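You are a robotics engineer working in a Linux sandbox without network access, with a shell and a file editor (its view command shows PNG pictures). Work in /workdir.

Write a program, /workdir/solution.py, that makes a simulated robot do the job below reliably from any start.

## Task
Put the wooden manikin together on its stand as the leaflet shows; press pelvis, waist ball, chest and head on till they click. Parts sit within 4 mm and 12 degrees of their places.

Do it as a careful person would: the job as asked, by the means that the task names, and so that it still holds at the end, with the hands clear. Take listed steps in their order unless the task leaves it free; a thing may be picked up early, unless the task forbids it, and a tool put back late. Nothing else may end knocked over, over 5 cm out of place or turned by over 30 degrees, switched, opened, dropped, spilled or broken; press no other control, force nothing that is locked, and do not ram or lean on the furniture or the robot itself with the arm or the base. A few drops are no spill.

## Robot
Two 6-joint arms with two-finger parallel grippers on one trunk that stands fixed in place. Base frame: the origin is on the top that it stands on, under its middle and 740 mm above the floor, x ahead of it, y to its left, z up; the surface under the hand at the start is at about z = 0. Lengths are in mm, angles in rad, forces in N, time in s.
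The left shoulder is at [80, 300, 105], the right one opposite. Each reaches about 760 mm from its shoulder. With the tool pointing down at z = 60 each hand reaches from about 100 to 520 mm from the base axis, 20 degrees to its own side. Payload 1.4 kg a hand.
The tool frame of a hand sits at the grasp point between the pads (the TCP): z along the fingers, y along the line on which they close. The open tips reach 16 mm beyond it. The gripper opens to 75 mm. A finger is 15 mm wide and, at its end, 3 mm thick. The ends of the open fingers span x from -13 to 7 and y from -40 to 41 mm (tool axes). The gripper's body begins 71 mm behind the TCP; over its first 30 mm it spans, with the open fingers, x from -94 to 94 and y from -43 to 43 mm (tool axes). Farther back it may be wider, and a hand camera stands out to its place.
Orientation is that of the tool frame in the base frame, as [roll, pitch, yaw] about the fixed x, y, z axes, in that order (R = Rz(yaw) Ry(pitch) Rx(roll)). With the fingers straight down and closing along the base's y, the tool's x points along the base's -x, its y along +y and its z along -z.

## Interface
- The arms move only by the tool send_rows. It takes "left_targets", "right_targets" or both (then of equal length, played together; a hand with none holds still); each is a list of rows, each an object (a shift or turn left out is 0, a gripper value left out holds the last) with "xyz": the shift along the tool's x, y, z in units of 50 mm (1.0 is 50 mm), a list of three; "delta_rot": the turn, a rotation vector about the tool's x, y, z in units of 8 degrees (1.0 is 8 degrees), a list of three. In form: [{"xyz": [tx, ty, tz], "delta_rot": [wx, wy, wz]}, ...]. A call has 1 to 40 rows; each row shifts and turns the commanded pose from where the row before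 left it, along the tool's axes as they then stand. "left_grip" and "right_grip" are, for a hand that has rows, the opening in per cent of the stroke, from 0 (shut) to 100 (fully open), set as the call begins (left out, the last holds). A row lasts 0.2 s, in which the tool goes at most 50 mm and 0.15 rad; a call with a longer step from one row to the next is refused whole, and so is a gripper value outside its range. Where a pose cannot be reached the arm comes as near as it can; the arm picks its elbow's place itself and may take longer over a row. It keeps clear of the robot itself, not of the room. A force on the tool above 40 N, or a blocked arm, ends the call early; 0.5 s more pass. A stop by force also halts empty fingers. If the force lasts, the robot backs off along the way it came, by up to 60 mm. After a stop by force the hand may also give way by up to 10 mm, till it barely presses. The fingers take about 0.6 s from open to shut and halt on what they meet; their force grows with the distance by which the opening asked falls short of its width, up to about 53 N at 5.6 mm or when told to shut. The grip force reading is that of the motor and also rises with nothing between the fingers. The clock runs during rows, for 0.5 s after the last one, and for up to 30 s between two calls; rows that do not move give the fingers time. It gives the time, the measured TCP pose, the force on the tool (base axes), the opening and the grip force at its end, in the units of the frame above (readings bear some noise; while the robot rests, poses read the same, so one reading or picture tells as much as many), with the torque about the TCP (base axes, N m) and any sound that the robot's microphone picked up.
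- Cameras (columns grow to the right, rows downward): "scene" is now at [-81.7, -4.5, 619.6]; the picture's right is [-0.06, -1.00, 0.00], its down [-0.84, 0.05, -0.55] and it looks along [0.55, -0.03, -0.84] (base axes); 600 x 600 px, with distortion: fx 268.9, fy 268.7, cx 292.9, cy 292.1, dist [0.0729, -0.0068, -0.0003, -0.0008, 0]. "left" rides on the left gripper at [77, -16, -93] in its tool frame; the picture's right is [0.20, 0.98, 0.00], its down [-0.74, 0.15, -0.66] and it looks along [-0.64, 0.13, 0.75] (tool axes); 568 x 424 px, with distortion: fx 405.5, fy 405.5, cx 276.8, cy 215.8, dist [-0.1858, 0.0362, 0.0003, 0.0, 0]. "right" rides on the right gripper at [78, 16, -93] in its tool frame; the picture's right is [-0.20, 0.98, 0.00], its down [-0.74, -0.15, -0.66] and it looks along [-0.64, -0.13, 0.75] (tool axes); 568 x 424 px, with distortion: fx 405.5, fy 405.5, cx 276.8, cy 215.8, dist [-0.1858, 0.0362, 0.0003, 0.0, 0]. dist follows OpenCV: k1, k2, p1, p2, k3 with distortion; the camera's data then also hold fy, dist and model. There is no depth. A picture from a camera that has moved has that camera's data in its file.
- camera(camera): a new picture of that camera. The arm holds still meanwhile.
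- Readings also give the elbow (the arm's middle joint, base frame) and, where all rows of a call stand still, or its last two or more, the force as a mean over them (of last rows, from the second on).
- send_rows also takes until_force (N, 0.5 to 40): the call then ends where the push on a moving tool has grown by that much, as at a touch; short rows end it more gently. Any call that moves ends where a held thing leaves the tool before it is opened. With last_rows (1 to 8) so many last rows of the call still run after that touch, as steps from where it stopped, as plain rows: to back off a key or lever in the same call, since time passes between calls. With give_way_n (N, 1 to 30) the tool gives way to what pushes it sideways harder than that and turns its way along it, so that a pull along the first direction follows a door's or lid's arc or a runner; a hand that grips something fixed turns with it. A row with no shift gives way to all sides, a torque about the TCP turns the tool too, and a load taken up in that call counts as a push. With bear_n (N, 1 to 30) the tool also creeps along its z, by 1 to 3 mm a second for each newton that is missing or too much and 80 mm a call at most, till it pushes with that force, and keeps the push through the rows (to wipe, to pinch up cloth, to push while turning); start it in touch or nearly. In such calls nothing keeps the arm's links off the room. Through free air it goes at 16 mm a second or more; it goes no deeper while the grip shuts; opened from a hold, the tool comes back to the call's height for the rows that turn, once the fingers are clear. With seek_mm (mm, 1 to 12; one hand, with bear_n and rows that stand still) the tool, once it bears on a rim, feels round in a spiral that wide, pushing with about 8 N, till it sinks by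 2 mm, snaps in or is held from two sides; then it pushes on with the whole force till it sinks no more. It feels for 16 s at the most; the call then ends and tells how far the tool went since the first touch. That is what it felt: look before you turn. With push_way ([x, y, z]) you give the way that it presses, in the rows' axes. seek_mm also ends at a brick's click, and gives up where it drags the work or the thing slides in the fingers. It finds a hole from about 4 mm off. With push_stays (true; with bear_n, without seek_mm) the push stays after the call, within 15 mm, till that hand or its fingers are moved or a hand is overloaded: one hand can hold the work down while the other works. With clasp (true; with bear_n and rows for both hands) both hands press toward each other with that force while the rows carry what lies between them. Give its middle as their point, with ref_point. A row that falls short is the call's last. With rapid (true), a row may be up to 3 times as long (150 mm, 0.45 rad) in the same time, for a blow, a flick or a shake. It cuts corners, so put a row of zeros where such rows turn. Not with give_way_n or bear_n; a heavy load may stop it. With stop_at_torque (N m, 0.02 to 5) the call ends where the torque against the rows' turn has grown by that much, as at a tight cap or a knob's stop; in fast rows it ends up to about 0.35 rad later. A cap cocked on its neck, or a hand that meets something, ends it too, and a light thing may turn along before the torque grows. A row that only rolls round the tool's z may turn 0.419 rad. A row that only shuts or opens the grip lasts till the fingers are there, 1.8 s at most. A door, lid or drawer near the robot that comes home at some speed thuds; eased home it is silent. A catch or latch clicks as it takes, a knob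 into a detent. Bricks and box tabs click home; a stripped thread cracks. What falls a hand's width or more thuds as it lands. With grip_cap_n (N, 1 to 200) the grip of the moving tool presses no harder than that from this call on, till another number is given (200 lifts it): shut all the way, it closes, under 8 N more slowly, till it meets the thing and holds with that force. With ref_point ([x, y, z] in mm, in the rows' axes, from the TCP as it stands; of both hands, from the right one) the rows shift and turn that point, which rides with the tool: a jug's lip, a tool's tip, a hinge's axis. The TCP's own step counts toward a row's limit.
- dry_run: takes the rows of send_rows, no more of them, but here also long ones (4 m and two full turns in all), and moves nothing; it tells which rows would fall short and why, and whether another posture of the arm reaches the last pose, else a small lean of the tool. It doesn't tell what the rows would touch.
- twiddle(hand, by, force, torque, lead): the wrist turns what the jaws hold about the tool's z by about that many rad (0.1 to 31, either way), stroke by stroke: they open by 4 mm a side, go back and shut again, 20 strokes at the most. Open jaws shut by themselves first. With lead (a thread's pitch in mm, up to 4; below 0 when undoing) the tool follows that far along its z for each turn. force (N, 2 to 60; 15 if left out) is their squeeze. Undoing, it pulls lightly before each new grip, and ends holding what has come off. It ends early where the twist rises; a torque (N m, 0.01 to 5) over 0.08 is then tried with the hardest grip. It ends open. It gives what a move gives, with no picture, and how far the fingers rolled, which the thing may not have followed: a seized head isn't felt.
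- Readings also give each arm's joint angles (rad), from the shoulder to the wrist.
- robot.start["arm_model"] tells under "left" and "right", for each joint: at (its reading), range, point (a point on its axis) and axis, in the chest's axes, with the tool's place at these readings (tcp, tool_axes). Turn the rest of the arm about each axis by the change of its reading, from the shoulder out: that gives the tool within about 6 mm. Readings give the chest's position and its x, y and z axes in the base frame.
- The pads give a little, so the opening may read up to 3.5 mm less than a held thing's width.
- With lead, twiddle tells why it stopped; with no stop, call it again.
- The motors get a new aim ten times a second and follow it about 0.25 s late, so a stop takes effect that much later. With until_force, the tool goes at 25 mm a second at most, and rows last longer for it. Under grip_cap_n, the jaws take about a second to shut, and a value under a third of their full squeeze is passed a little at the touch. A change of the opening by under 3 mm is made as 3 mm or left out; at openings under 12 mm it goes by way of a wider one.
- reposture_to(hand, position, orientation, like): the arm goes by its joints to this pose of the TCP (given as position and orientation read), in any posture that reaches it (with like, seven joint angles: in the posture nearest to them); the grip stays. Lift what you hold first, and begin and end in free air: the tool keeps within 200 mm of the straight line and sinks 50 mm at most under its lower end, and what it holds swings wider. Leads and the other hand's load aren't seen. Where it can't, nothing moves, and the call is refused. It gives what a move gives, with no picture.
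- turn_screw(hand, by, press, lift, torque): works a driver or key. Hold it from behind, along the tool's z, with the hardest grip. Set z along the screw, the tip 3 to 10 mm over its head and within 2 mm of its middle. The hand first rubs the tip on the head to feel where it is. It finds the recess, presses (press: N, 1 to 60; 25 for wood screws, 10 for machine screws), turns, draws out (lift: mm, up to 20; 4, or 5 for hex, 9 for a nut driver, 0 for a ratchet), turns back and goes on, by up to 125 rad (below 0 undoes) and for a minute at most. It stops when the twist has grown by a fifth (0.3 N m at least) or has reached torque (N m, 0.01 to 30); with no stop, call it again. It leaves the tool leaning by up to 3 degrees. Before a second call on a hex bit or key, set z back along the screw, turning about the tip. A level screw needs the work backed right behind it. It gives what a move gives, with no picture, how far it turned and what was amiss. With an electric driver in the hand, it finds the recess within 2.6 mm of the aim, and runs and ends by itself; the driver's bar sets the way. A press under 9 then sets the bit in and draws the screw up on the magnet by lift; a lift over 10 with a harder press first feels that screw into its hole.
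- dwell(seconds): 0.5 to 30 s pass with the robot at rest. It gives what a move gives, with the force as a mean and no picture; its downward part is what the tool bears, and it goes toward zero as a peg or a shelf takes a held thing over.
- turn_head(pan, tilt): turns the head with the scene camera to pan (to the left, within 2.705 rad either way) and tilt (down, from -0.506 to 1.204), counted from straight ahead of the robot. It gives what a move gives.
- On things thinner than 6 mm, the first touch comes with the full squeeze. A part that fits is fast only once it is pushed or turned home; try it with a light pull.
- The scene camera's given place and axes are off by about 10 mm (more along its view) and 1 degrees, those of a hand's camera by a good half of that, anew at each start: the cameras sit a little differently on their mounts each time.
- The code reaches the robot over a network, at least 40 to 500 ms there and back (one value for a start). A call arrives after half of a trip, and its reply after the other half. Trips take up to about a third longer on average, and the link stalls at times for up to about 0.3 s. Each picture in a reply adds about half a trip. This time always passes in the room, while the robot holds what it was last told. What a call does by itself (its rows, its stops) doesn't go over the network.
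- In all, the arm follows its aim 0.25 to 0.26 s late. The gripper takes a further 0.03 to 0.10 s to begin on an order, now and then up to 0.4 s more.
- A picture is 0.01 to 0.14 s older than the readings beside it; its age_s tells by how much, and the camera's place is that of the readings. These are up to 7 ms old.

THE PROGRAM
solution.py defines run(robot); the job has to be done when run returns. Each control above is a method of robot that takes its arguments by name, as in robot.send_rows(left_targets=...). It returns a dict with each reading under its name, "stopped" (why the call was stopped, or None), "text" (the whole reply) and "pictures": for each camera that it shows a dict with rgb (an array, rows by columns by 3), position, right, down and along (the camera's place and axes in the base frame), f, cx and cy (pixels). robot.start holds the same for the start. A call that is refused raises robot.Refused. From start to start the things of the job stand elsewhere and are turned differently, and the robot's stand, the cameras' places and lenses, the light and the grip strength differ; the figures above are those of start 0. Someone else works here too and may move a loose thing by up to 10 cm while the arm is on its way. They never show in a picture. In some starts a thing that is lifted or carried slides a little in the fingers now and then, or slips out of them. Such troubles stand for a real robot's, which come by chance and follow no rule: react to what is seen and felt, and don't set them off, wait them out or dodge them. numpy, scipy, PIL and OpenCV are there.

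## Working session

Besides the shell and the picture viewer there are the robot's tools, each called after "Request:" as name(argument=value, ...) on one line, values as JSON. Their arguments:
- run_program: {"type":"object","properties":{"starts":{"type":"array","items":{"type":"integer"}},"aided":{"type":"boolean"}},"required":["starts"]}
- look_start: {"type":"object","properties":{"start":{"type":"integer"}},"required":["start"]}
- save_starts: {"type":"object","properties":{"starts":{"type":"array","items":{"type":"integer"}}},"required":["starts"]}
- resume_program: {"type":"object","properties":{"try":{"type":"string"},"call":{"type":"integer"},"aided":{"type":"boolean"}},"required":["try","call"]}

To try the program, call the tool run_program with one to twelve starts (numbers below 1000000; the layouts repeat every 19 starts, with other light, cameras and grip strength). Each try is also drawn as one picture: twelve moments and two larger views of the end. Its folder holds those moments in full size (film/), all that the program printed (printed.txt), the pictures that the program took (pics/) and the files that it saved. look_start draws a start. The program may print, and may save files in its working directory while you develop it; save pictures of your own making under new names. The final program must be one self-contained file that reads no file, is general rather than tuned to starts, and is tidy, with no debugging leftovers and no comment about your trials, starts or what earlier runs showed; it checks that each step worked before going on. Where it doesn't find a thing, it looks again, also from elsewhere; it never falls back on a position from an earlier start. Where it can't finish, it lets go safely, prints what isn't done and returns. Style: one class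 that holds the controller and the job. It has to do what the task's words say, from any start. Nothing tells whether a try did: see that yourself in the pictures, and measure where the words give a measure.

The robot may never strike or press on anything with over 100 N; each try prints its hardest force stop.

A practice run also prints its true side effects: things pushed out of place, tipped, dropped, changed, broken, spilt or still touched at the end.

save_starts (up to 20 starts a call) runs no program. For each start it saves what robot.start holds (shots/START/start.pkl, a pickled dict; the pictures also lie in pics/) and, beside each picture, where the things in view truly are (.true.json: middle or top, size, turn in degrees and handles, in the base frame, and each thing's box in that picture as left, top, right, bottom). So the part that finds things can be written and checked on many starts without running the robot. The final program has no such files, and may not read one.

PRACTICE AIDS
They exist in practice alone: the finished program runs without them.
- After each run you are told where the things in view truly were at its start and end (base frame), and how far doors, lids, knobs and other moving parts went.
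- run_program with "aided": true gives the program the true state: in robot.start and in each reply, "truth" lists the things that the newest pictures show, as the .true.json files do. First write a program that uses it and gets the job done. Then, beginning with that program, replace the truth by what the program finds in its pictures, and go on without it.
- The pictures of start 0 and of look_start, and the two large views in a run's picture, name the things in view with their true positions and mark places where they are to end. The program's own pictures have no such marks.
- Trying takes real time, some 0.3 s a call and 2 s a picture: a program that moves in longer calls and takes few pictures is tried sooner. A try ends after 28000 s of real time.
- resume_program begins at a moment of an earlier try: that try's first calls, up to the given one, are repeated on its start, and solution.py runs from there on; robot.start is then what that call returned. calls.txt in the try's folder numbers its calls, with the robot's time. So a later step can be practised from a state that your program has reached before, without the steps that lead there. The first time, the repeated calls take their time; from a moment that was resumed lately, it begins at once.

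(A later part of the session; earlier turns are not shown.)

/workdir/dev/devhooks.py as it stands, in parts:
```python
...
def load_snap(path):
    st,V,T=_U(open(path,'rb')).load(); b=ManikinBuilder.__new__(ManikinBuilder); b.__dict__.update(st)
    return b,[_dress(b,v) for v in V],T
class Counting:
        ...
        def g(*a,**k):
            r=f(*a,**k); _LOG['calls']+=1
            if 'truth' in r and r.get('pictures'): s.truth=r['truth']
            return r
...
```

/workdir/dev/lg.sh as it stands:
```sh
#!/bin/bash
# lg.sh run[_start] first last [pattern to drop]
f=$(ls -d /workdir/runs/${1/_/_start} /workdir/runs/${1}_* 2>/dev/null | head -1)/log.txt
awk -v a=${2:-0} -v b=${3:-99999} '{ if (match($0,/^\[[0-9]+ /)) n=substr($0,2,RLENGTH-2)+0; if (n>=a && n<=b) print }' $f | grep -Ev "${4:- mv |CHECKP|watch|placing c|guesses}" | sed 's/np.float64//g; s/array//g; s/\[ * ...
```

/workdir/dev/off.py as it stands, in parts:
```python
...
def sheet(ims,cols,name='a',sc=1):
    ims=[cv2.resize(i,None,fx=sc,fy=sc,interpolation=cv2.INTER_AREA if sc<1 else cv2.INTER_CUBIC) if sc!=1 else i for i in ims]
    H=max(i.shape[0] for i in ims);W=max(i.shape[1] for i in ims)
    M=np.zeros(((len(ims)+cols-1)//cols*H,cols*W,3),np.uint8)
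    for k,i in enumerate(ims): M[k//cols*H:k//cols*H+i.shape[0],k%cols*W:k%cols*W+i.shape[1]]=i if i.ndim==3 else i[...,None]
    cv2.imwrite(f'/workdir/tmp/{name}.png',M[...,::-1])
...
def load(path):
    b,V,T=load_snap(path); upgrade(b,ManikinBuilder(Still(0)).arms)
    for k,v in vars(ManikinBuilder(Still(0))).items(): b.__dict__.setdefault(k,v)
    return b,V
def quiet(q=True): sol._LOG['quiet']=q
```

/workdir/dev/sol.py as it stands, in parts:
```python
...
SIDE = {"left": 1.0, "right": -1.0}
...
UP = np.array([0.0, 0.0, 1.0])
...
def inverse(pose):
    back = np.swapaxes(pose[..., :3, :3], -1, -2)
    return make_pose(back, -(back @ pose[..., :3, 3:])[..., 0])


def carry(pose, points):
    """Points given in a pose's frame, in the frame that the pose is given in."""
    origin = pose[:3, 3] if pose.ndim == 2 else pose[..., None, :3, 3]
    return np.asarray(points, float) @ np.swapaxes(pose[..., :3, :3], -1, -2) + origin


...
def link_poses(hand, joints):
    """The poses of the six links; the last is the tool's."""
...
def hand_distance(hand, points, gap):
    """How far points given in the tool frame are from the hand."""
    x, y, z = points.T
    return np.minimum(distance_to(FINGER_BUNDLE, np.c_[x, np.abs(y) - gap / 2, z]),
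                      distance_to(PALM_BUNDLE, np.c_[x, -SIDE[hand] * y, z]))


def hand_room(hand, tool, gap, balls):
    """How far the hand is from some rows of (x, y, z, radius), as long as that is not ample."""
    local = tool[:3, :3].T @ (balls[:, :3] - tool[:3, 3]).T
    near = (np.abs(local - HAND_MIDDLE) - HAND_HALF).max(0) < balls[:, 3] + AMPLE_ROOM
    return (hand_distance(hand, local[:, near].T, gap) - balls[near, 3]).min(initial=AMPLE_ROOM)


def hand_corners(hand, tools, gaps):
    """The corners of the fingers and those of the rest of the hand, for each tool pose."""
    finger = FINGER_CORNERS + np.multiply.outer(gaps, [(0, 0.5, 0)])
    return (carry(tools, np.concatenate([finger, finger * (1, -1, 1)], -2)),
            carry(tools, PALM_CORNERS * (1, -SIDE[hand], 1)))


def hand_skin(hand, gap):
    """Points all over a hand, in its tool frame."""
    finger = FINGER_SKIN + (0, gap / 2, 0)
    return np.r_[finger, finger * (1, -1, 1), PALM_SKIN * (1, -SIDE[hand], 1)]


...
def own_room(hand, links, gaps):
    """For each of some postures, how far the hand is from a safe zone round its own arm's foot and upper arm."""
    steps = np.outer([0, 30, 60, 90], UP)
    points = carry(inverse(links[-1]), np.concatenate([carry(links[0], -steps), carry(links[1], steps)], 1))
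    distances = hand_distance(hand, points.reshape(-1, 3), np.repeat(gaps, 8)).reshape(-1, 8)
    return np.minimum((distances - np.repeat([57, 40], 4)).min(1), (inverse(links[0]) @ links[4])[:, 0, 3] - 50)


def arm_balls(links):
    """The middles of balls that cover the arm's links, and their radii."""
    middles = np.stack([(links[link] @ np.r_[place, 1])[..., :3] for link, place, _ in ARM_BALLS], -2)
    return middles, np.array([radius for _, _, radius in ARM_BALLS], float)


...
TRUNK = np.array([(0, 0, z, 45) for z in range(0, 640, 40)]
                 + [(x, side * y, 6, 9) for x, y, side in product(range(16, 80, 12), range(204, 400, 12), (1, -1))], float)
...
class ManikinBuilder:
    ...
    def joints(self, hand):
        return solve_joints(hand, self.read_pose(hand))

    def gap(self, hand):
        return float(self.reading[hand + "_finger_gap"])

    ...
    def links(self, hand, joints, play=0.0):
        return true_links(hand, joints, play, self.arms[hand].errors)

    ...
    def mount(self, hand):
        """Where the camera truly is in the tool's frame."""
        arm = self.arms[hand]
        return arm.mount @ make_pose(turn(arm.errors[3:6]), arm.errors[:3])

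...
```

```bash
cd /workdir/dev; sed -n 14,42p src/50_core.py; W=200 ./lg.sh 049_97 470 572 "CHECKP|watch|placing c|guesses" | head -120
```

```text
                               [-4, -18, 105, 65, 102, -105], [11, -27, 107, 80, 103, -106],
                               [5, -40, 119, 80, 117, -100], [42, -2, 118, -6, 142, -78]])}
UNSEEN_HEIGHT = 190.0
# The robot's mast and the plates that its arms stand on, as rows of (x, y, z, radius).
TRUNK = np.array([(0, 0, z, 45) for z in range(0, 640, 40)]
                 + [(x, side * y, 6, 9) for x, y, side in product(range(16, 80, 12), range(204, 400, 12), (1, -1))], float)
TRAVEL_MARGIN, CRUISING_HEIGHT = 8.0, 110.0
GONE, DOUBTFUL, STILL_THERE, FOUND, CERTAIN = 0.15, 0.25, 0.33, 0.48, 0.62        # shares of a thing's outline
# How far a view may be from where the joint readings put it.
FIXED_VIEW, SURVEY_VIEW, LOOSE_VIEW = np.repeat([(0.05, 0.0002), (0.25, 0.0008), (1.2, 0.004)], 3, axis=1)
GRIP_FORCE, PRESS_FORCES = 30.0, (4, 7, 10, 13, 16, 20, 24, 28, 32)
LIFT, HOVER = 30.0, 3.5
PINCH = UP * 5                      # about where the pads meet a part, in the tool's frame
MEETING_LOW, MEETING_HIGH = (170, -170, 150), (330, 130, 300)
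STOPOVER_COST, HANDOVER_COST, UNKNOWN_COST = 1.5, 3.0, 9.0
MOST_MOVES, MOST_SETBACKS = 150, 12

Setback = RuntimeError


def make_manner(spare, slack=0.0, standoff=40.0, rise=LIFT, back=0.0):
    """A way to go about a grasp.

    The fingers open wider than the part by the spare. Slack is how much of the room round the hand is given up.
    The hand comes straight on from the standoff; with the part it rises and draws back.
    """
    return Record(spare=spare, slack=slack, standoff=standoff, rise=rise, back=back)


[470 1417s] LEFT left arm [0.2 -0.71 0.79 -0.49 -0.4 2.27] 0.35 132 False
[470 1420s] seats []
[470 1435s] push options 5 7.45
[470 1435s] PLAN push right [0. 100. 0.] [128.05 -298.99 7.96] [-0.53 -0.11 -0.84]
[471 1446s] mv r 1 {'right_grip': 0.0} at [312.8 -25.7 319.1] lag [0.1 -0.5 -0.4] F [-0.4, -0.3, -0.5] gap 0.0 25.9 
[472 1454s] mv r 32 at [154.6 -292. 58.3] lag [-2.7 0.7 3.1] F [-0.4, 0.1, 0.4] gap 0.0 26.7 
[473 1456s] mv r 8 at [133.5 -298.9 26. ] lag [-2.9 -1.6 4.4] F [1.7, 0.1, 2.2] gap 0.0 26.5 
[474 1457s] mv r 2 at [133.1 -299.5 25.5] lag [-5.4 -3.6 6.8] F [-1.1, -0.4, 2.7] gap 0.0 26.6 
[475 1457s] mv r 2 at [132.2 -300.5 24.8] lag [-8.9 -6.1 8.6] F [1.3, -0.8, 2.0] gap 0.0 26.1 
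[476 1461s] mv r 17 at [135.5 -284.3 25.8] lag [-7.7 -15. 11.7] F [-0.2, -2.8, 3.2] gap 0.0 26.5 
[477 1465s] mv r 20 at [137.5 -255.5 27.5] lag [-3.7 -18.7 13.2] F [0.9, -3.4, 2.6] gap 0.0 27.1 
[478 1469s] mv r 19 at [138. -188.4 16.3] lag [-0.9 -2.1 2.9] F [3.2, 3.0, -1.9] gap 0.0 27.1 
[479 1470s] mv r 4 at [144.6 -172.7 47.6] lag [-2.4 -1.4 0.5] F [-0.9, -4.1, -1.2] gap 0.0 26.5 
[480 1475s] mv r 30 at [293.4 -406.3 232.3] lag [-0.8 -0.4 0. ] F [0.5, 0.6, -0.3] gap 0.0 26.5 
[481 1476s] mv r 1 {'right_grip': 100.0} at [293.5 -406.8 233. ] lag [-0.8 -0.9 0.8] F [0.6, -0.2, 1.1] gap 75.0 0.0 
[482 1482s] mv l 15 at [122.8 -72. 170.8] lag [-0.4 1.1 1. ] F [-0.5, 0.0, 1.6] gap 26.2 0.1 
[484 1484s] mv r 2 at [293.5 -406.8 233. ] lag [-0.8 -0.9 0.8] F [1.2, -0.6, 1.4] gap 75.0 0.0 
[485 1486s] mv r 2 at [293.5 -406.8 233. ] lag [-0.8 -0.9 0.8] F [0.4, -0.4, 0.9] gap 75.0 0.1 
[486 1488s] mv r 2 at [293.5 -406.8 233. ] lag [-0.8 -0.9 0.8] F [0.6, 0.2, 0.9] gap 75.0 0.1 
[487 1490s] mv r 2 at [293.5 -406.8 233. ] lag [-0.8 -0.9 0.8] F [-0.1, -0.6, 1.5] gap 75.0 0.1 
[488 1491s] mv r 2 at [293.5 -406.8 233. ] lag [-0.8 -0.9 0.8] F [0.5, -0.1, 0.4] gap 75.0 0.1 
[488 1491s] search [119.43 -197.69 0. ] 1
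[488 1491s] SETBACK the head is not to be seen
[489 1496s] mv l 28 at [215.8 179.5 166.5] lag [0.1 -2.5 1.5] F [0.8, -1.2, 0.5] gap 26.2 0.0 
[491 1499s] mv l 13 at [292.4 413.1 236. ] lag [-0.8 0.5 -2.6] F [0.4, -0.8, -0.8] gap 26.2 0.1 
[492 1504s] mv r 31 at [309.7 187.8 226.4] lag [0.4 -1.8 2.6] F [-2.8, -3.2, -0.3] gap 75.0 0.0 
[494 1506s] mv l 2 at [292.4 413.1 236. ] lag [-0.8 0.5 -2.6] F [1.1, -0.6, -0.9] gap 26.2 0.0 
[495 1511s] mv l 24 at [243.5 349.3 139.7] lag [1. 0.4 0.7] F [-0.2, 1.0, 0.7] gap 26.2 0.1 
[497 1514s] mv l 21 at [292. 412.7 233.8] lag [-1.1 -0.2 -4.9] F [1.3, -1.2, -0.1] gap 26.2 0.1 
[497 1514s] search [200. 250. 0.] 3
[497 1514s] seats []
[498 1519s] mv r 28 at [294.1 -405.5 234.7] lag [-0.1 0.5 2.4] F [1.4, 0.7, 0.8] gap 75.0 0.1 
[499 1523s] mv l 25 at [229.9 110.9 214.3] lag [0.7 1.2 -0.9] F [-1.1, -0.9, -0.5] gap 26.2 0.2 
[501 1527s] mv r 18 at [162.6 -148.5 160.2] lag [0.9 -1.8 2.2] F [1.2, -1.3, 0.7] gap 75.0 0.0 
[503 1536s] mv r 28 at [259.9 -178.1 165.3] lag [-0. -0.6 3.6] F [0.5, -0.3, 1.0] gap 75.0 0.0 
[505 1541s] mv l 18 at [60.1 68.1 189.5] lag [-0.4 0. -0.6] F [1.1, 1.3, -1.5] gap 26.2 0.1 
[507 1549s] mv r 38 at [267.9 -64.5 197.4] lag [0.1 -1.6 -0. ] F [-1.6, 0.0, -1.3] gap 75.0 0.0 
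[509 1555s] mv r 25 at [80.1 -121.1 161.2] lag [-1.1 -1.2 3.8] F [-0.2, -0.9, 2.0] gap 75.0 0.1 
[510 1556s] search [200. -50. 0.] 6
[510 1557s] recheck stand [-0.02 0.74 0.56 -0.32 -0.01 -1.27] 0.66 1549
[510 1557s] seats [('waist ball', 34, 0.28)]
[511 1561s] mv r 21 at [294. -406. 234.1] lag [-0.1 0.3 1.9] F [0.6, -3.7, 5.8] gap 75.0 0.0 
[512 1569s] mv l 38 at [116.8 -186.3 173.5] lag [0.6 0.5 3.6] F [0.4, -0.1, 1.3] gap 26.2 0.0 
[514 1577s] mv l 40 at [268.9 -177.3 203.1] lag [1.2 1.9 3.1] F [0.3, 1.4, -0.4] gap 26.2 0.0 
[515 1578s] mv l 1 at [268.9 -177.3 203.1] lag [1.2 1.9 3.1] F [-0.2, 1.9, 0.1] gap 26.2 0.1 
[517 1585s] mv r 20 at [232.6 -302.1 162.9] lag [0.5 -2.5 3.1] F [0.9, -0.8, 1.1] gap 75.0 0.0 
[519 1589s] mv r 17 at [292.9 -404.8 232. ] lag [-1.3 1.1 -0.4] F [-0.5, 0.1, -1.2] gap 75.0 0.0 
[520 1594s] mv r 30 at [223.9 -475.4 143. ] lag [-1.8 -1.6 1.9] F [0.4, 0.6, -0.4] gap 75.0 0.0 
[522 1604s] mv r 40 at [163.3 -427.7 207.1] lag [0. -1.4 4.7] F [-0.7, -0.9, -0.3] gap 75.0 0.0 
[523 1605s] mv r 9 at [188.2 -415.8 198.1] lag [-0.6 -1.2 3.2] F [-0.1, 0.1, -1.0] gap 75.0 0.1 
[524 1606s] search [200. -350. 0.] 5
[524 1606s] seats []
[524 1608s] blob [108. -223.] 4.51 head 0.86 157
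[524 1614s] PLAN head right fit 8 6.8 [128.57 -241.5 7.56] 31.6 [-9.56 -4.26 35.9 ] [0.87 0.39 -0.31]
[525 1619s] mv r 1 {'right_grip': 52.8} at [188.2 -415.5 197.5] lag [-0.6 -0.9 2.6] F [0.2, 0.6, 2.1] gap 41.3 0.1 
[526 1628s] mv l 33 at [293.6 413.7 239.9] lag [0.3 1. 1.4] F [0.3, 1.2, 1.5] gap 26.2 0.0 
[527 1631s] mv r 18 at [109.7 -205.4 70.8] lag [0.8 -1.4 9.7] F [1.1, 2.5, 2.0] gap 41.3 0.1 ["right hand out of reach, approached as far as the arm can: row 15 (row 15: the arm would meet the robot's
[529 1633s] SETBACK the right arm stopped: out of reach
[529 1638s] PLAN head right fit 8 8.47 [128.57 -241.5 7.56] 31.6 [-9.83 -4.38 34.79] [0.89 0.4 -0.21]
[530 1642s] mv r 7 at [114.3 -206.8 62.3] lag [0.8 -0.4 1. ] F [-0.2, -1.1, 1.4] gap 41.3 0.0 
[531 1643s] recheck head [1.22 -0.65 0.45 1.92 2.54 -1.35] 0.79 96
[532 1643s] mv r 3 at [114.2 -207.9 59.8] lag [1.4 7.7 16.4] F [-1.6, 0.5, -0.2] gap 41.3 0.1 ["right hand out of reach, approached as far as the arm can: row 1 (row 1: the arm would meet the robot's 
[534 1645s] SETBACK the right arm stopped: out of reach
[534 1653s] PLAN head right fit 8 6.45 [129.79 -242.15 8.02] 31.6 [-9.99 -4.45 31.35] [0.91 0.4 0.1 ]
[535 1657s] mv r 7 at [131.1 -217.8 58.4] lag [0.1 -0.9 -1.2] F [-1.6, 0.0, -0.6] gap 41.3 0.1 
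[536 1658s] recheck head [-0.64 0.12 0.46 -1.13 -1.57 0.96] 0.72 95
[537 1659s] mv r 3 at [119.2 -219.9 42.2] lag [1.6 -0.2 1.1] F [0.4, 1.2, 1.4] gap 41.3 0.0 
[538 1659s] mv r 5 at [119. -219.8 42.3] lag [10.9 2.5 16.4] F [1.5, 0.4, 0.5] gap 41.3 0.1 ["right hand out of reach, approached as far as the arm can: row 1 (row 1: the arm would meet the robot's bo
[540 1661s] SETBACK the right arm stopped: out of reach
[540 1667s] PLAN head right put down 8 8.5 [129.16 -242.03 8.48] 31.6 [-7.47 -3.32 39.86] [0.68 0.3 -0.67]
[541 1675s] mv r 34 at [80. -181.9 69.5] lag [-10.2 15.2 11.9] F [0.4, 0.4, 0.1] gap 41.3 0.0 ["right hand out of reach, approached as far as the arm can: row 28 (row 28: the arm would meet the robot'
[543 1677s] SETBACK the right arm stopped: out of reach
[543 1685s] PLAN head right fit 8 9.0 [129.16 -242.03 8.48] 31.6 [-10.05 -4.47 32.5 ] [0.91 0.41 0. ]
[544 1693s] mv r 28 at [125.2 -212.4 61.6] lag [1. 0.6 0.5] F [-0.9, -0.2, -0.5] gap 41.3 0.0 
[545 1694s] recheck head [0.39 -0.19 0.75 -0.61 -0.87 0.17] 0.76 96
[546 1695s] mv r 3 at [118.5 -217.6 48.6] lag [3.6 0.2 6.4] F [2.1, 2.4, 1.9] gap 41.3 0.1 ["right hand out of reach, approached as far as the arm can: row 3 (row 3: the arm would meet the robot's bod
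[548 1696s] SETBACK the right arm stopped: out of reach
[548 1702s] PLAN head right fit 8 8.61 [129.54 -242.22 9.23] 31.6 [-9.18 -4.09 36.97] [0.83 0.37 -0.41]
[549 1709s] mv l 2 at [293.6 413.7 239.9] lag [0.3 1. 1.4] F [0.5, 0.7, 0.8] gap 26.2 0.1 
[550 1711s] mv r 13 at [105.2 -195.8 66.5] lag [-0.8 7.8 6.2] F [-1.6, 2.7, 0.1] gap 41.3 0.0 ["right hand out of reach, approached as far as the arm can: row 9 (row 9: the arm would meet the robot's 
[552 1713s] SETBACK the right arm stopped: out of reach
[552 1721s] PLAN head right put down 8 9.31 [129.54 -242.22 9.23] 31.6 [-10.05 -4.47 32.5 ] [0.91 0.41 -0. ]
[553 1731s] mv r 38 at [122.9 -211.1 61.7] lag [-0.7 1.6 0.1] F [-0.3, 1.2, 0.8] gap 41.3 0.0 
[554 1731s] recheck head [-0.9 0.88 -0.14 -0.54 -0.64 0.58] 0.86 79
[555 1732s] mv r 3 at [112.8 -217.2 42.2] lag [-0.6 -0.4 0.4] F [1.2, 1.0, 0.3] gap 41.3 0.1 
[556 1733s] mv r 5 at [112.7 -217.2 42.3] lag [6.5 4. 16.5] F [1.6, -0.1, 0.9] gap 41.3 0.0 ["right hand out of reach, approached as far as the arm can: row 1 (row 1: the arm would meet the robot's bo
[557 1734s] SETBACK the right arm stopped: out of reach
[557 1740s] PLAN head right put down 8 10.42 [128.64 -241.35 9.09] 31.6 [-9.56 -4.26 35.9 ] [0.87 0.39 -0.31]
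[558 1744s] mv r 8 at [107.6 -202.7 68.9] lag [-0.5 1. 6.7] F [1.1, -1.8, 1.9] gap 41.3 0.1 ["right hand out of reach, approached as far as the arm can: row 5 (row 5: the arm would meet the robot's bo
[560 1746s] SETBACK the right arm stopped: out of reach
[560 1754s] PLAN head right fit 8 11.69 [128.64 -241.35 9.09] 31.6 [-10.05 -4.47 32.5 ] [0.91 0.41 0. ]
[561 1766s] mv r 39 at [123.3 -210.2 61.5] lag [1.2 1.5 0.4] F [0.5, 0.3, -0.5] gap 41.3 0.1 
[562 1767s] recheck head [1.2 -0.85 0.44 0.03 1.07 -0.49] 0.77 97
[563 1768s] mv r 3 at [118.1 -215.8 49.8] lag [2.5 2.2 7.3] F [4.5, 3.8, 0.7] gap 41.3 0.1 ["right hand out of reach, approached as far as the arm can: row 3 (row 3: the arm would meet the robot's bod
[565 1769s] SETBACK the right arm stopped: out of reach
[565 1778s] PLAN head right fit 8 9.91 [129.84 -242.19 9.53] 31.6 [-9.56 -4.26 29.1 ] [0.87 0.39 0.31]
[566 1784s] mv r 8 at [136.5 -222.3 55.2] lag [0.8 -0.6 -1. ] F [0.2, 1.2, -0.6] gap 41.3 0.0 
[567 1785s] recheck head [-0.43 0.12 -0.24 0.19 -0. -0.04] 0.71 93
[568 1786s] mv r 3 at [122.5 -224.1 39.6] lag [0.8 -0.9 0.6] F [5.0, 1.5, 0.4] gap 41.3 0.1 
[569 1787s] mv r 5 at [117.8 -224.2 34.6] lag [7.8 -0.3 9.4] F [0.4, 0.3, 0.2] gap 41.3 0.0 ["right hand out of reach, approached as far as the arm can: row 3 (row 3: the arm would meet the robot's bo
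[571 1788s] SETBACK the right arm stopped: out of reach
[571 1796s] PLAN head right put down 8 10.46 [129.42 -242.07 9.29] 31.6 [-9.83 -4.38 30.21] [0.89 0.4 0.21]
[572 1807s] mv r 38 at [132. -216.8 60.1] lag [0.2 1.5 1.7] F [-0.3, -0.5, 0.6] gap 41.3 0.0 
```

```bash
cd /workdir/dev; cat devhooks.py; cat exp/main.py; cat exp/d2.py; grep -nE "SETBACK" ../runs/049_start6*/log.txt
```

```text
import pickle as _pk, time as _time, os as _os, sys as _sys, glob as _glob, traceback as _tb
np.set_printoptions(precision=2,suppress=True,linewidth=220)
_LOG={'f':None,'t0':_time.time(),'calls':0,'quiet':False,'n':0,'live':False}
KIND={k.name:k for k in (FOOT,SHIN,THIGH,PELVIS,WAIST,CHEST,HEAD,ARM,STAND,POST)}
def log(*a):
    if _LOG['quiet']: return
    a=[round(float(x),2) if isinstance(x,(float,np.floating)) else x for x in a]
    if _LOG['f'] is None: print(*a)
    else: print(f"[{_LOG['calls']} {_time.time()-_LOG['t0']:.0f}s]",*a,file=_LOG['f'],flush=True)
def _log_move(self,hand,n,options):
    r=self.reading; d=deviation(self.read_pose(hand),self.arms[hand].aim)
    extra=[l for l in r['text'].split('\n') if l.strip() and not l.startswith(('left_','right_','t:','chest','head pan','left joints','right joints','truth'))]
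    log('  mv',hand[0],n,{k:round(v,1) if isinstance(v,float) else v for k,v in options.items()} or '','at',self.tool(hand)[:3,3].round(1),'lag',d[:3].round(1),'F',r[hand+'_force'],'gap',r[hand+'_finger_gap'],r[hand+'_grip_force'],r['stopped'] or '',extra or '')
ManikinBuilder.log_move=_log_move
def crop(view,point,half,size=240,up=None,im=None):
    uv,z=project(view.pose,np.array([point,np.array(point)+UP*10],float))
    s=half*FOCAL/z[0]/(size/2); d=unit(uv[0]-uv[1])
    A=np.array([[d[1],d[0]],[-d[0],d[1]]])*s
    M=np.c_[A,uv[0]-A@[size/2,size/2]]
    return cv2.warpAffine(view.rgb if im is None else im,M,(size,size),flags=cv2.INTER_CUBIC|cv2.WARP_INVERSE_MAP),M
def overlay(b,view,things,point,half,size=240,match=True):
    im,M=crop(view,point,half,size); Mi=cv2.invertAffineTransform(M); sc=b.screens(view)
    for t in things:
        if t.pose is None: continue
        e=visible_edges(view,t,sc,4)
        if not len(e.points): continue
        uv=project(view.pose,carry(t.pose,e.points))[0]
        for p in uv@Mi[:,:2].T+Mi[:,2]:
            x,y=np.round(p).astype(int)
            if 0<=x<size-1 and 0<=y<size-1: im[y:y+1+(size>300),x:x+1+(size>300)]=(0,255,255)
    return im
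class _P(_pk.Pickler):
    def persistent_id(s,o): return o.name if isinstance(o,Record) and hasattr(o,'grasps') and hasattr(o,'spins') and KIND.get(o.name) is o else None
class _U(_pk.Unpickler):
    def persistent_load(s,n): return KIND[n]
def _bare(v):
    d={a:x for a,x in vars(v).items() if a not in('tones','usable','open','rgb','filled','other_hand')}
    d['png']=cv2.imencode('.png',v.rgb)[1]; d['filled']=np.packbits(v.filled); d['other_hand']=[(None,p,m,o) for _,p,m,o in v.other_hand]; return Record(**d)
def _dress(b,v):
    v.rgb=cv2.imdecode(v.png,1); v.filled=np.unpackbits(v.filled).reshape(HEIGHT,WIDTH)>0
    v.other_hand=[(a[0],)+r[1:] for a,r in zip(hand_screens('left',np.eye(4),0,PALM),v.other_hand)]
    if b.arms[v.hand].mount is not None: b.develop(v)
    return v
def _state(b): return {k:v for k,v in vars(b).items() if k not in('robot','last_edges','reading')}|{'reading':{k:v for k,v in b.reading.items() if k not in('pictures','truth')}}
def _snap(self,tag,views,things,point=None,half=None):
    if not _LOG['live']: return
    point=middle_of(things[0]) if point is None else point
    ims=[overlay(self,v,things,point,half or max(45,things[0].kind.radius*1.2),400) for v in views]
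    cv2.imwrite(f"s_{_LOG['calls']:04d}_{tag}.jpg",np.hstack(ims)[...,::-1],[cv2.IMWRITE_JPEG_QUALITY,90])
    with open(f"v_{_LOG['calls']:04d}_{tag}.pkl",'wb') as f: _P(f).dump((_state(self),[_bare(v) for v in views],things))
ManikinBuilder.snap=_snap
ManikinBuilder.log_view=lambda s,v:None
def _keep_survey(self,views,tag='survey'):
    if _LOG['live']:
        with open(f'v_{tag}.pkl','wb') as f: _P(f).dump((_state(self),[_bare(v) for v in views],[]))
ManikinBuilder.keep_survey=_keep_survey
def _checkpoint(self):
    if _LOG['live']:
        log('CHECKPOINT',_LOG['calls'],self.reading['t'])
        with open(f"ck_{_LOG['calls']:04d}.pkl",'wb') as f: _P(f).dump((_state(self),[],[]))
ManikinBuilder.checkpoint=_checkpoint
def load_snap(path):
    st,V,T=_U(open(path,'rb')).load(); b=ManikinBuilder.__new__(ManikinBuilder); b.__dict__.update(st)
    return b,[_dress(b,v) for v in V],T
class Counting:
    def __init__(s,robot): s._r=robot; s.start=robot.start; s.Refused=robot.Refused; s.truth=robot.start.get('truth')
    def __getattr__(s,n):
        f=getattr(s._r,n)
        def g(*a,**k):
            r=f(*a,**k); _LOG['calls']+=1
            if 'truth' in r and r.get('pictures'): s.truth=r['truth']
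            return r
        return g
def begin(robot):
    _LOG['f']=open('log.txt','w'); _LOG['t0']=_time.time(); _LOG['live']=True; cv2.setNumThreads(1)
    b=ManikinBuilder(Counting(robot))
    if robot.start['t']>1:
        path=open('/workdir/dev/resume.txt').read().strip(); c=load_snap(path)[0]
        _LOG['calls']=int(_os.path.basename(path).split('_')[1][:4])
        log('resumed',path,c.reading['t'],robot.start['t'],[(c.reading[h+'_position'],robot.start[h+'_position']) for h in HANDS])
        del c.reading; fresh=b.arms; b.__dict__.update(c.__dict__); upgrade(b,fresh)
    return b
def upgrade(b,fresh):
    for h in HANDS: b.arms[h].__dict__.update(vars(fresh[h])|vars(b.arms[h]))
    for t in b.things: t.__dict__.update(vars(make_thing(t.kind))|vars(t))
    for a in b.arms.values():
        if a.held and a.pinched is None: a.pinched=carry(inverse(a.grasp),PINCH)
    old=b.seats; b.seats=make_seats()
    for s,o in zip(b.seats,old): s.pose=o.pose; s.fast=o.pose is not None
    if b.figure: b.figure.kind=figure_kind(b.seats)
def _count(self):
    _LOG['n']+=1
    if _LOG['n']>_LOG.get('most',14): raise Exception('too many setbacks')
ManikinBuilder.count_setback=_count
def run(robot):
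    b=begin(robot)
    try: b.build()
    except Exception: log(_tb.format_exc()); print(_tb.format_exc()[-400:])
def run(robot):
    b=begin(robot); out=[]
    try:
        t=next(t for t in b.things if t.kind.name=='head'); t.pose=shift((-1.5,0.3,1.4))@t.pose; hand='right'
        tools=((t.pose@HEAD.spins)[None]@HEAD.grasps.poses[:,None]).reshape(-1,4,4); W=np.repeat(HEAD.grasps.widths,30)
        b.grip(hand,40); q=b.joints_for(hand,tools); ok=np.nonzero((joint_room(q)>0.03)&(b.headroom(hand,tools,W+8)>-1.5)&(W<40))[0]
        room=own_room(hand,b.links(hand,q[ok]),W[ok]+8); inward=unit((arm_foot(hand)-middle_of(t))*(1,1,0))
        for k in (-room).argsort()[:330]:
            i=ok[k]; qs=b.joints_for(hand,shift(np.outer(np.arange(-30,16,1.5),inward))@tools[i])
            if joint_room(qs).min()<0: continue
            line=np.r_[np.linspace(b.joints(hand),qs[0],10)[1:-1],qs]
            aims=list(link_poses(hand,line)[-1]); steps=[inverse(a)@e for a,e in zip([b.arms[hand].aim]+aims,aims)]
            rows=[{"xyz":(s[:3,3]/ROW_SHIFT).tolist(),"delta_rot":(turn_vector(s[:3,:3])/ROW_TURN).tolist()} for s in steps]
            r=b.robot.dry_run(**{hand+'_targets':rows}); out.append((i,room[k],tools[i],b.headroom(hand,tools[i],W[i]+8),line,r['text']))
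        _pk.dump(out,open('dry.pkl','wb'))
    except Exception: log(_tb.format_exc()); print(_tb.format_exc()[-400:])
../runs/049_start60/log.txt:309:[244 852s] SETBACK the left arm stopped: out of reach
../runs/049_start60/log.txt:382:[302 973s] SETBACK the left arm stopped: out of reach
../runs/049_start60/log.txt:386:[303 992s] SETBACK the left arm finds no clear way
../runs/049_start60/log.txt:390:[304 1008s] SETBACK the left arm finds no clear way
../runs/049_start60/log.txt:394:[305 1023s] SETBACK the left arm finds no clear way
```

```bash
cd /workdir/dev; W=330 ./lg.sh 049_60 236 246 "CHECKP|watch|placing c|guesses"; echo; W=330 ./lg.sh 049_60 290 312 "CHECKP|watch|placing c|guesses"; grep -h "out of reach" ../runs/04[89]*/log.txt | grep -o "row [0-9]*: [^)]*" | sed 's/row [0-9]*: //' | sort | uniq -c; grep -c "out of reach" ../runs/0[34]*/log.txt | grep -v ":0"
```

```text
[237 827s] LEFT left shin [-0.13 0.36 -0.06 0.15 -0.17 -0. ] 0.49 192 False
[237 828s] seats []
[237 839s] PLAN thigh left fit 15 0.52 [205.26 146.98 10.88] 26.2 [-7.61 0. 41.47] [0.95 0. -0.31]
[238 844s] mv l 1 {'left_grip': 54.9} at [324.8 7.5 109.8] lag [-0.3 1.9 -2. ] F [-1.1, -0.9, -1.3] gap 41.4 0.0 
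[239 848s] mv l 25 at [154.5 147.3 63.3] lag [-0.6 1.9 3.1] F [0.0, 0.3, 1.6] gap 41.4 0.1 
[240 849s] recheck thigh [0.25 2.92 -0.91 -0.27 1.44 -2.54] 0.85 119
[241 850s] mv l 3 at [161.1 150.5 41.6] lag [0.1 1.6 2.3] F [-2.6, 2.0, -1.7] gap 41.4 0.0 
[242 850s] mv l 5 at [164.4 149.9 30.8] lag [-0.4 2.4 8.9] F [-0.4, -0.5, 0.4] gap 41.4 0.0 ["left hand out of reach, approached as far as the arm can: row 4 (row 4: the arm would meet the robot's body; short by 5.0 mm and 0.0 rad)"]
[244 852s] SETBACK the left arm stopped: out of reach
[244 862s] PLAN thigh right fit 15 0.59 [341.42 97.52 9.12] 26.2 [-0.65 -0.48 39.59] [0.65 0.48 -0.59]
[245 867s] mv r 1 {'right_grip': 54.9} at [261.9 -67.5 109.6] lag [0.1 0.2 0.4] F [0.4, -0.1, 1.1] gap 41.2 0.0 
[246 871s] mv r 16 at [314.8 78.9 75.3] lag [0.2 0.2 3.1] F [2.4, 4.4, 1.6] gap 41.2 0.1 

[290 951s] in hand [-0.07 -0.04 0.55 0.05 -0.02 -0.64] 0.64 160 side 0.28 ((0.65), 414, ([0.5, 0. , -0.3, 0. , 0. , -0.7]))
[290 951s] seated [0.08 -0.68 1.47]
[291 953s] mv r 1 at [330.2 -61.8 145.4] lag [-0.3 0.4 -0.3] F [-0.4, -1.0, -0.2] gap 24.7 30.7 
[292 954s] mv r 1 {'right_grip': 44.3} at [330.4 -61.5 146.4] lag [-0.2 0.8 0.7] F [-0.1, -0.4, 0.6] gap 32.7 0.0 
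[293 955s] mv r 9 at [334.2 -93.1 172.6] lag [0.3 0.8 0.1] F [-1.3, 0.9, 0.0] gap 32.7 0.0 
[295 956s] LEFT right thigh [-0.01 -0.08 0.02 -0.11 -0.28 -0. ] 0.66 201 False
[295 959s] seats []
[295 961s] PLAN thigh left fit 15 0.52 [205.51 149.91 9.97] 26.2 [-7.61 0. 41.47] [0.95 0. -0.31]
[296 964s] mv l 1 {'left_grip': 54.9} at [250.5 -20.7 127.3] lag [-0.7 0.3 0.4] F [0.2, 0.6, -0.9] gap 41.0 0.1 
[297 969s] mv l 35 at [157.7 150.8 62.4] lag [0.9 -0.2 1.6] F [0.1, -1.1, 1.9] gap 41.0 0.0 
[298 970s] recheck thigh [0.09 -0.13 -0.49 0.12 0.79 -0.13] 0.86 117
[299 971s] mv l 3 at [162. 149. 41.7] lag [0.5 0.1 2.2] F [-1.0, -0.7, 1.8] gap 41.0 0.0 
[300 972s] mv l 5 at [165.1 148.6 29.1] lag [0. 1.1 7.2] F [-0.4, -0.5, 0.2] gap 41.0 0.1 ["left hand out of reach, approached as far as the arm can: row 4 (row 4: the arm would meet the robot's body; short by 5.0 mm and 0.0 rad)"]
[302 973s] SETBACK the left arm stopped: out of reach
[302 976s] PLAN thigh left fit 15 1.25 [205.6 149.77 9.48] 26.2 [-7.65 1.63 40.66] [0.96 -0.2 -0.21]
[303 986s] mv r 20 at [299.9 -409.5 241.1] lag [0.8 1.9 1.3] F [0.6, 0.4, 1.1] gap 32.7 0.2 
[303 992s] SETBACK the left arm finds no clear way
[303 995s] PLAN thigh left fit 15 1.3 [205.6 149.77 9.48] 26.2 [-6.47 0. 43.7 ] [0.81 0. -0.59]
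[304 1004s] mv r 2 at [299.9 -409.5 241.1] lag [0.8 1.9 1.3] F [1.3, 0.7, 1.0] gap 32.7 0.0 
[304 1008s] SETBACK the left arm finds no clear way
[304 1011s] PLAN thigh left fit 15 2.67 [205.6 149.77 9.48] 26.2 [-9.99 4.45 40.15] [0.91 -0.4 -0.1 ]
[305 1020s] mv r 2 at [299.9 -409.5 241.1] lag [0.8 1.9 1.3] F [1.2, -0.1, 0.3] gap 32.7 0.0 
[305 1023s] SETBACK the left arm finds no clear way
[305 1025s] PLAN thigh left fit 15 2.72 [205.6 149.77 9.48] 26.2 [-7.96 0. 39.84] [0.99 0. -0.1 ]
[306 1033s] mv r 2 at [299.9 -409.5 241.1] lag [0.8 1.9 1.3] F [-0.1, -0.1, 1.7] gap 32.7 0.1 
[307 1038s] mv l 16 at [166.7 152.5 62.8] lag [-0.4 1.1 1. ] F [0.2, -0.4, 0.3] gap 41.0 0.1 
[308 1039s] recheck thigh [0.19 -0.29 -0.47 -2.55 1.69 -0.33] 0.79 124
[309 1040s] mv l 3 at [168.2 150.1 41.6] lag [0.1 0.5 0.9] F [-1.1, -0.3, 0.7] gap 41.0 0.1 
[310 1041s] mv l 5 at [168.8 148.7 24.2] lag [0.9 0.5 1.4] F [0.5, 0.6, 1.5] gap 41.0 0.1 
[311 1042s] close 0.72 138 [-0.66 -0.37 0.88 0.14 -1.55 0.33] [-2.28 -1.34 -1.64]
[312 1043s] mv l 1 {'left_grip': 0.0, 'grip_cap_n': 30.0} at [168.4 148.7 23.7] lag [0.4 0.5 0.9] F [0.2, -1.8, 0.9] gap 24.3 25.7 
      1 the arm would meet the other arm; short by 12.0 mm and 0.122 rad
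      1 the arm would meet the robot's body; short by 11.0 mm and 0.122 rad
      2 the arm would meet the robot's body; short by 4.0 mm and 0.0 rad
      1 the arm would meet the robot's body; short by 4.0 mm and 0.017 rad
      3 the arm would meet the robot's body; short by 5.0 mm and 0.0 rad
      2 the arm would meet the robot's body; short by 6.0 mm and 0.0 rad
      1 the arm would meet the robot's body; short by 6.0 mm and 0.087 rad
      2 the arm would meet the robot's body; short by 7.0 mm and 0.0 rad
../runs/031_start12/log.txt:2
../runs/031_start18/log.txt:8
../runs/032_start0/log.txt:2
../runs/037_start45/log.txt:2
../runs/039_start41/log.txt:2
../runs/044_start2/log.txt:16
../runs/044_start21/log.txt:16
../runs/047_start21/log.txt:2
../runs/048_start55/log.txt:2
../runs/049_start60/log.txt:4
../runs/049_start97/log.txt:20
```

```bash
cd /workdir/dev; cat off.py | head -40; cat r; ls exp; cat exp/d1.py; find /workdir/runs -name 'dry*.pkl' | xargs ls -la; sed -n 527,531p ../runs/049_start97/calls.txt | cut -c1-400
```

```text
"""offline helpers"""
import sys,pickle,json,glob,time
sys.path.insert(0,'/workdir/dev')
import sol
from sol import *
class Still:
    def __init__(s,n): s.start=pickle.load(open(f'/workdir/shots/{n%19}/start.pkl','rb'))
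def raw_survey(n):
    return pickle.load(open(glob.glob(f'/workdir/runs/*_start{n}/survey.pkl')[0],'rb'))['views']
def truth(n):
    out={}
    for f in sorted(glob.glob(f'/workdir/shots/{n%19}/pics/*.true.json')):
        for t in json.load(open(f))['things']:
            if 'manikin' in t['name']: out[(t['name'],tuple(t['centre']))]=t
    return list(out.values())
def sheet(ims,cols,name='a',sc=1):
    ims=[cv2.resize(i,None,fx=sc,fy=sc,interpolation=cv2.INTER_AREA if sc<1 else cv2.INTER_CUBIC) if sc!=1 else i for i in ims]
    H=max(i.shape[0] for i in ims);W=max(i.shape[1] for i in ims)
    M=np.zeros(((len(ims)+cols-1)//cols*H,cols*W,3),np.uint8)
    for k,i in enumerate(ims): M[k//cols*H:k//cols*H+i.shape[0],k%cols*W:k%cols*W+i.shape[1]]=i if i.ndim==3 else i[...,None]
    cv2.imwrite(f'/workdir/tmp/{name}.png',M[...,::-1])
def load_views(n):
    b=ManikinBuilder(Still(n)); V=[]
    for r in raw_survey(n):
        p=dict(rgb=r.rgb,f=r.focal[0],fy=r.focal[1],cx=r.centre[0],cy=r.centre[1],dist=r.dist,position=r.given[:3,3],right=r.given[:3,0],down=r.given[:3,1],along=r.given[:3,2])
        b.reading=dict(b.reading); b.reading[r.hand+'_position']=r.read_tool[:3,3]; b.reading[r.hand+'_orientation']=Rotation.from_matrix(r.read_tool[:3,:3]).as_euler('xyz'); b.arms[r.hand].play=r.play
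        b.reading[r.hand+'_finger_gap']=r.gap
        V.append(b.make_view(r.hand,p)); V[-1].other_hand=[]
    return b,V
def old_views(run):
    """the 90 picture runs"""
    L=[p for p in pickle.load(open(f'/workdir/runs/{run}/log.pkl','rb')) if p['cam']!='scene']
    b=ManikinBuilder(Still(int(run.split('start')[1]))); V=[]
    for i,p in enumerate(L):
        h=p['cam']; b.reading=p['r']
        k=[0,1,3,4,5,6]
        b.arms[h].play=p['dirn'][h] if 'dirn' in p else np.tanh((np.array(p['r'][h+'_joint angles'])-L[i-1]['r'][h+'_joint angles'])[k]/0.01)
        V.append(b.make_view(h,p)); V[-1].tag=p['tag']; V[-1].other_hand=[]
    return b,V
def save_state(b,V,name,**k):
#!/bin/bash
export OMP_NUM_THREADS=1 OPENBLAS_NUM_THREADS=1 PYTHONPATH=/workdir/dev:$PYTHONPATH
python3 "$@"
c1.py
d1.py
d2.py
h1.py
h2.py
i1.py
i2.py
i3.py
insp.py
j1.py
j2.py
j3.py
joints.py
k1.py
main.py
meet.py
pad.py
resync.py
survey.py
def run(robot):
    b=begin(robot); ch=np.random.default_rng(3); out=[]
    for hand in HANDS:
        b.follow(hand,[b.joints(hand)-(0,0.35,0,0,0,0)]); b.travel(hand,PARK,rest=3)
    for hand in ('right','left'):
        N=200000; R=Rotation.random(N,random_state=1).as_matrix(); P=ch.uniform((60,-480,10),(330,100,220),(N,3))*(1,-SIDE[hand],1)
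        T=make_pose(R,P); q=solve_joints(hand,T); k=np.nonzero((joint_room(q)>0.05)&(R[:,2,2]<0.3))[0]
        k=k[b.__class__.headroom(Record(floor=lambda p:0*p[...,0]),hand,T[k],60.)>2]
        L=link_poses(hand,q[k]); c=np.concatenate(hand_corners(hand,T[k],60.),1)
        dbase=np.linalg.norm(c[...,:2]-arm_foot(hand)[:2],axis=-1).min(1); dmast=np.minimum(np.linalg.norm(c[...,:2],axis=-1).min(1),np.linalg.norm(arm_balls(L)[0][...,:2],axis=-1).min(1)-45)
        n=260 if hand=='right' else 60
        pickd=np.r_[k[dbase<85][:n],k[(dmast<110)&(dbase>85)][:n//3],k[(dmast>110)&(dbase>85)][:n//4]]
        for i in pickd:
            line=np.linspace(b.joints(hand),q[i],31)[1:]; mid=q[i]*0.5+b.joints(hand)*0.5
            line=np.r_[np.linspace(b.joints(hand),mid,9)[1:],np.linspace(mid,q[i],33)[1:]]
            aims=list(link_poses(hand,line)[-1]); steps=[inverse(a)@c for a,c in zip([b.arms[hand].aim]+aims,aims)]
            rows=[{"xyz":(s[:3,3]/ROW_SHIFT).tolist(),"delta_rot":(turn_vector(s[:3,:3])/ROW_TURN).tolist()} for s in steps]
            try: r=b.robot.dry_run(**{hand+'_targets':rows})
            except robot.Refused as e: log('refused',e); continue
            out.append((hand,line,r['text'],{k:v for k,v in r.items() if k not in('pictures','text')}))
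            if len(out)<6: log(r['text'],list(r))
            if len(out)%20==0: _pk.dump(out,open('dry.pkl','wb')); log(len(out))
    _pk.dump(out,open('dry.pkl','wb'))
-rw-r--r-- 1 agent agent 1079078 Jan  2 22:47 /workdir/runs/023_start0/dry.pkl
-rw-r--r-- 1 agent agent  305319 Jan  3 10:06 /workdir/runs/042_start2/dry.pkl
-rw-r--r-- 1 agent agent  769897 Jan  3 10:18 /workdir/runs/045_start21/dry.pkl
527 1183.6 s send_rows
528 1185.8 s dwell
529 1186.6 s reposture_to
530 1194.3 s send_rows
531 1194.4 s camera
```

```bash
cd /workdir/dev; cat > t60.py <<'E'
from off import *
import re
quiet()
np.set_printoptions(precision=1,suppress=True,linewidth=200)
def parts(hand,links,gap):
    steps = np.outer([0, 30, 60, 90], UP)
    points = carry(inverse(links[-1]), np.concatenate([carry(links[0], -steps), carry(links[1], steps)], 1))
    d = hand_distance(hand, points.reshape(-1, 3), np.repeat(gap, 8)).reshape(-1, 8)
    return d[0],(inverse(links[0]) @ links[4])[0, :3, 3],points[0]
for run,h,cks in (('049_start60','left',(244,302)),('049_start97','right',(529,534,540,543,548,552,557,560,565,571))):
    for c in cks:
        b,_,_=load_snap(f'/workdir/runs/{run}/ck_{c:04d}.pkl')
        q=b.joints(h)[None]; g=np.array([b.gap(h)])
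        L=b.links(h,q); L0=link_poses(h,q)
        d,w,p=parts(h,L,g)
        print(run,c,np.degrees(q[0]),'own',own_room(h,L,g),own_room(h,L0,g),d,w,'wrist',L[4][0,:3,3], 'cam',(L[-1][0]@b.mount(h))[:3,3])
        print('    trunk',hand_room(h,L[-1][0],g[0],TRUNK[:16]+[0,0,0,60])+60,(cdist(arm_balls(L)[0][0],TRUNK[:16,:3]).min(1)-arm_balls(L)[1]-45).min(), 'lowest',(arm_balls(L)[0][0][:,2]-arm_balls(L)[1]).min(),hand_corners(h,L[-1],g)[1][...,2].min(),hand_corners(h,L[-1],g)[0][...,2].min())
for f in glob.glob('/workdir/runs/*/dry.pkl'):
    D=pickle.load(open(f,'rb')); print(f,len(D)); print([d[2 if 'start0' in f else -1][:300] for d in D if 'short' in d[2 if 'start0' in f else -1]][:2])
E
./r t60.py
```

```text
049_start60 244 [ 78.  -27.6 150.   50.8 100.3 -97.1] own [22.3] [23.2] [ 80.1  92.7 105.2 111.   62.3  63.4  90.6 116.9] [145.5   0.   78.3] wrist [ 85.  157.4 183. ] cam [217.  185.1 142.5]
    trunk 25.74999237060547 60.623431998736436 lowest 102.5877056317994 67.62680243992926 11.790033535078493
049_start60 302 [ 77.3 -27.  149.9  50.2  99.7 -97.7] own [23.5] [24.3] [ 81.3  93.8 106.4 112.5  63.5  64.4  92.1 117.4] [147.2   0.   77.2] wrist [ 87.1 156.  182. ] cam [218.7 183.9 140.3]
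    trunk 24.236236572265625 61.36033142429568 lowest 102.87701068555953 66.88420468661892 10.11910165473834
049_start97 529 [ 80.4 -10.4 130.7  79.4  87.  -75.1] own [12.1] [25.1] [74.8 77.6 69.1 82.6 64.8 61.9 78.8 87.1] [183.8  -0.  118.5] wrist [  92.1 -120.5  219.7] cam [ 188.2 -217.6  171. ]
    trunk 32.79267120361328 39.550088104004914 lowest 105.0794102539551 105.07960087624015 46.323585159809284
049_start97 534 [ 73.2 -10.8 132.7  77.4  84.2 -81.7] own [9.9] [28.] [66.9 80.5 72.  72.8 57.1 66.3 80.9 88.8] [180.4   0.  111.4] wrist [ 113.4 -129.2  212.8] cam [ 201.1 -227.5  152.3]
    trunk 42.849090576171875 64.64392795739442 lowest 105.01255061316215 99.20973238591571 35.406106285533866
049_start97 540 [  51.5   -9.3  136.1   77.3   74.3 -102.1] own [3.1] [16.1] [66.6 76.6 69.1 60.1 48.8 65.5 76.  83.9] [174.    0.   95.4] wrist [ 169.6 -166.   197.6] cam [ 222.5 -263.2  104. ]
    trunk 67.02961730957031 143.5002520228262 lowest 105.32861552754414 74.70182196926064 16.960071215535052
049_start97 543 [ 76.5  -8.5 127.9  80.3 102.4  85.4] own [23.6] [35.4] [80.6 91.  82.3 87.1 72.5 73.7 90.1 99.2] [193.8  -0.  123.6] wrist [ 106.6 -113.5  224.9] cam [  -7.5 -115.2  135.5]
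    trunk 28.962844848632812 48.326933887765506 lowest 105.42116240792345 106.1653344767997 44.2257228963946
049_start97 548 [ 58.8 -11.4 135.4  77.1  77.9 -95.2] own [3.4] [18.3] [65.5 77.3 69.  60.4 47.3 64.9 77.1 85.7] [172.5  -0.  103.4] wrist [ 150.7 -154.6  205.3] cam [ 217.4 -253.   122.3]
    trunk 56.24400329589844 116.87147952698442 lowest 104.90853220333122 84.42116974642849 23.40753758133181
049_start97 552 [ 88.9 -12.5 132.6  75.1  91.5 -67.1] own [14.3] [26.9] [71.3 87.7 82.6 77.4 54.6 68.7 79.2 84.1] [180.2   0.  115.5] wrist [  64.7 -121.5  216.3] cam [ 171.3 -210.6  175.2]
    trunk 16.586883544921875 16.091242691089363 lowest 104.64211938130319 98.36925263528437 43.354111414981276
049_start97 557 [ 33.9  -4.9 136.9  71.9  90.2  62.6] own [2.6] [10.5] [66.  73.6 68.3 59.6 50.2 64.6 69.8 74.8] [184.4  -0.   77. ] wrist [ 214.5 -199.7  179.7] cam [  91.4 -135.2  138.6]
    trunk 54.99418640136719 191.2137840209553 lowest 105.96555354034953 59.41532645493342 17.046239437954195
049_start97 560 [ 54.1 -11.8 131.   79.6  98.9  80.9] own [14.4] [23.8] [73.3 79.7 71.4 81.2 65.4 64.1 81.5 90.2] [179.9   0.  121.8] wrist [ 166.5 -156.4  223.9] cam [  52.6 -114.8  144.4]
    trunk 22.253692626953125 133.31482211399674 lowest 104.83322640516687 108.48216265488719 44.51931295472314
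049_start97 565 [ 60.  -11.2 135.   77.1  78.1 -93.7] own [4.2] [19.4] [66.1 78.2 69.5 61.2 48.  65.5 78.1 86.5] [174.    0.  104.1] wrist [ 148.4 -151.4  206. ] cam [ 216.  -250.7  124.8]
    trunk 56.41969299316406 112.42363248433819 lowest 104.96089029763993 85.51325107468674 24.377290566134384
049_start97 571 [  40.7   -5.4  137.2   78.4   69.5 -112.6] own [0.9] [12.8] [65.8 69.9 67.1 57.9 49.  63.7 71.4 77.9] [175.6  -0.   81.8] wrist [ 194.6 -187.9  184.2] cam [ 224.7 -280.6   76.9]
    trunk 69.98583221435547 175.3059144927999 lowest 105.90057988119506 56.736381434943524 9.742045851286214
/workdir/runs/023_start0/dry.pkl 506
["right hand would fall short: row 13, 14, 15, 16, 17, 18, 19, 20, 21, 22, 23, 24, 25, 26, 27, 28, 29, 30, 31, 32, 33, 34, 35, 36, 37, 38, 39, 40 (row 13: the arm would meet the robot's body; short by 9.0 mm and 0.052 rad; no clear posture reaches the last pose from here)", "right hand would fall short: row 8, 9, 10, 11, 12, 13, 14, 15, 16, 17, 18, 19, 20, 21, 22, 23, 24, 25, 26, 27, 28, 29, 30, 31, 32, 33, 34, 35, 36, 37, 38, 39, 40 (row 8: the arm would meet the robot's body; short by 14.0 mm and 0.14 rad; no clear posture reaches the last pose from here)"]
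/workdir/runs/042_start2/dry.pkl 144
["right hand would fall short: row 38, 39 (row 38: the arm would meet the robot's body; short by 5.0 mm and 0.0 rad; no clear posture reaches the last pose from here; it does with the tool turned by [-0.175, 0.192, 0.035] rad about the base axes)", "right hand would fall short: row 35, 36, 37, 38, 39 (row 35: the arm would meet the robot's body; short by 5.0 mm and 0.0 rad; no clear posture reaches the last pose from here; it does with the tool turned by [-0.367, 0.367, 0.035] rad about the base axes)"]
/workdir/runs/045_start21/dry.pkl 325
["right hand would fall short: row 36, 37, 38, 39 (row 36: the arm would meet the robot's body; short by 4.0 mm and 0.0 rad; no clear posture reaches the last pose from here; it does with the tool turned by [0.035, 0.524, 0.07] rad about the base axes)", "right hand would fall short: row 29, 30, 31, 32, 33, 34, 35, 36, 37, 38, 39 (row 29: the arm would meet the robot's body; short by 4.0 mm and 0.0 rad; no clear posture reaches the last pose from here)"]
```

```bash
cd /workdir/dev; cat > t61.py <<'E'
from off import *
import re
quiet()
np.set_printoptions(precision=0,suppress=True,linewidth=200)
S=[]
for run,h,cks in (('049_start60','left',(244,302)),('049_start97','right',(529,534,540,543,548,552,557,560,565,571))):
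    for c in cks:
        b,_,_=load_snap(f'/workdir/runs/{run}/ck_{c:04d}.pkl')
        S.append((h,b.joints(h),b.gap(h)))
ims=[]
for h,q,g in S:
    L=link_poses(h,q); P=carry(L[-1],hand_skin(h,g))*(1,SIDE[h],1); B,R=arm_balls(L); B=B*(1,SIDE[h],1)
    a=np.full((400,660,3),255,np.uint8)
    for p in P:
        cv2.circle(a,(int(p[0]+60),int(400-p[1])),1,(int(min(p[2]*1.5,255)),0,0),-1); cv2.circle(a,(int(p[0]+390),int(399-p[2])),1,(0,0,0),-1)
    for p,r in zip(B,R):
        cv2.circle(a,(int(p[0]+60),int(400-p[1])),int(r),(0,160,0),1); cv2.circle(a,(int(p[0]+390),int(399-p[2])),int(r),(0,160,0),1)
    cv2.circle(a,(120,100),45,(0,0,255),1); cv2.circle(a,(60,400),45,(0,0,255),1); cv2.line(a,(390,0),(390,400),(0,0,255)); cv2.line(a,(450,300),(450,400),(0,0,255))
    ims.append(a)
sheet(ims,3,sc=0.8)
E
./r t61.py
```

```text
(no output)
```

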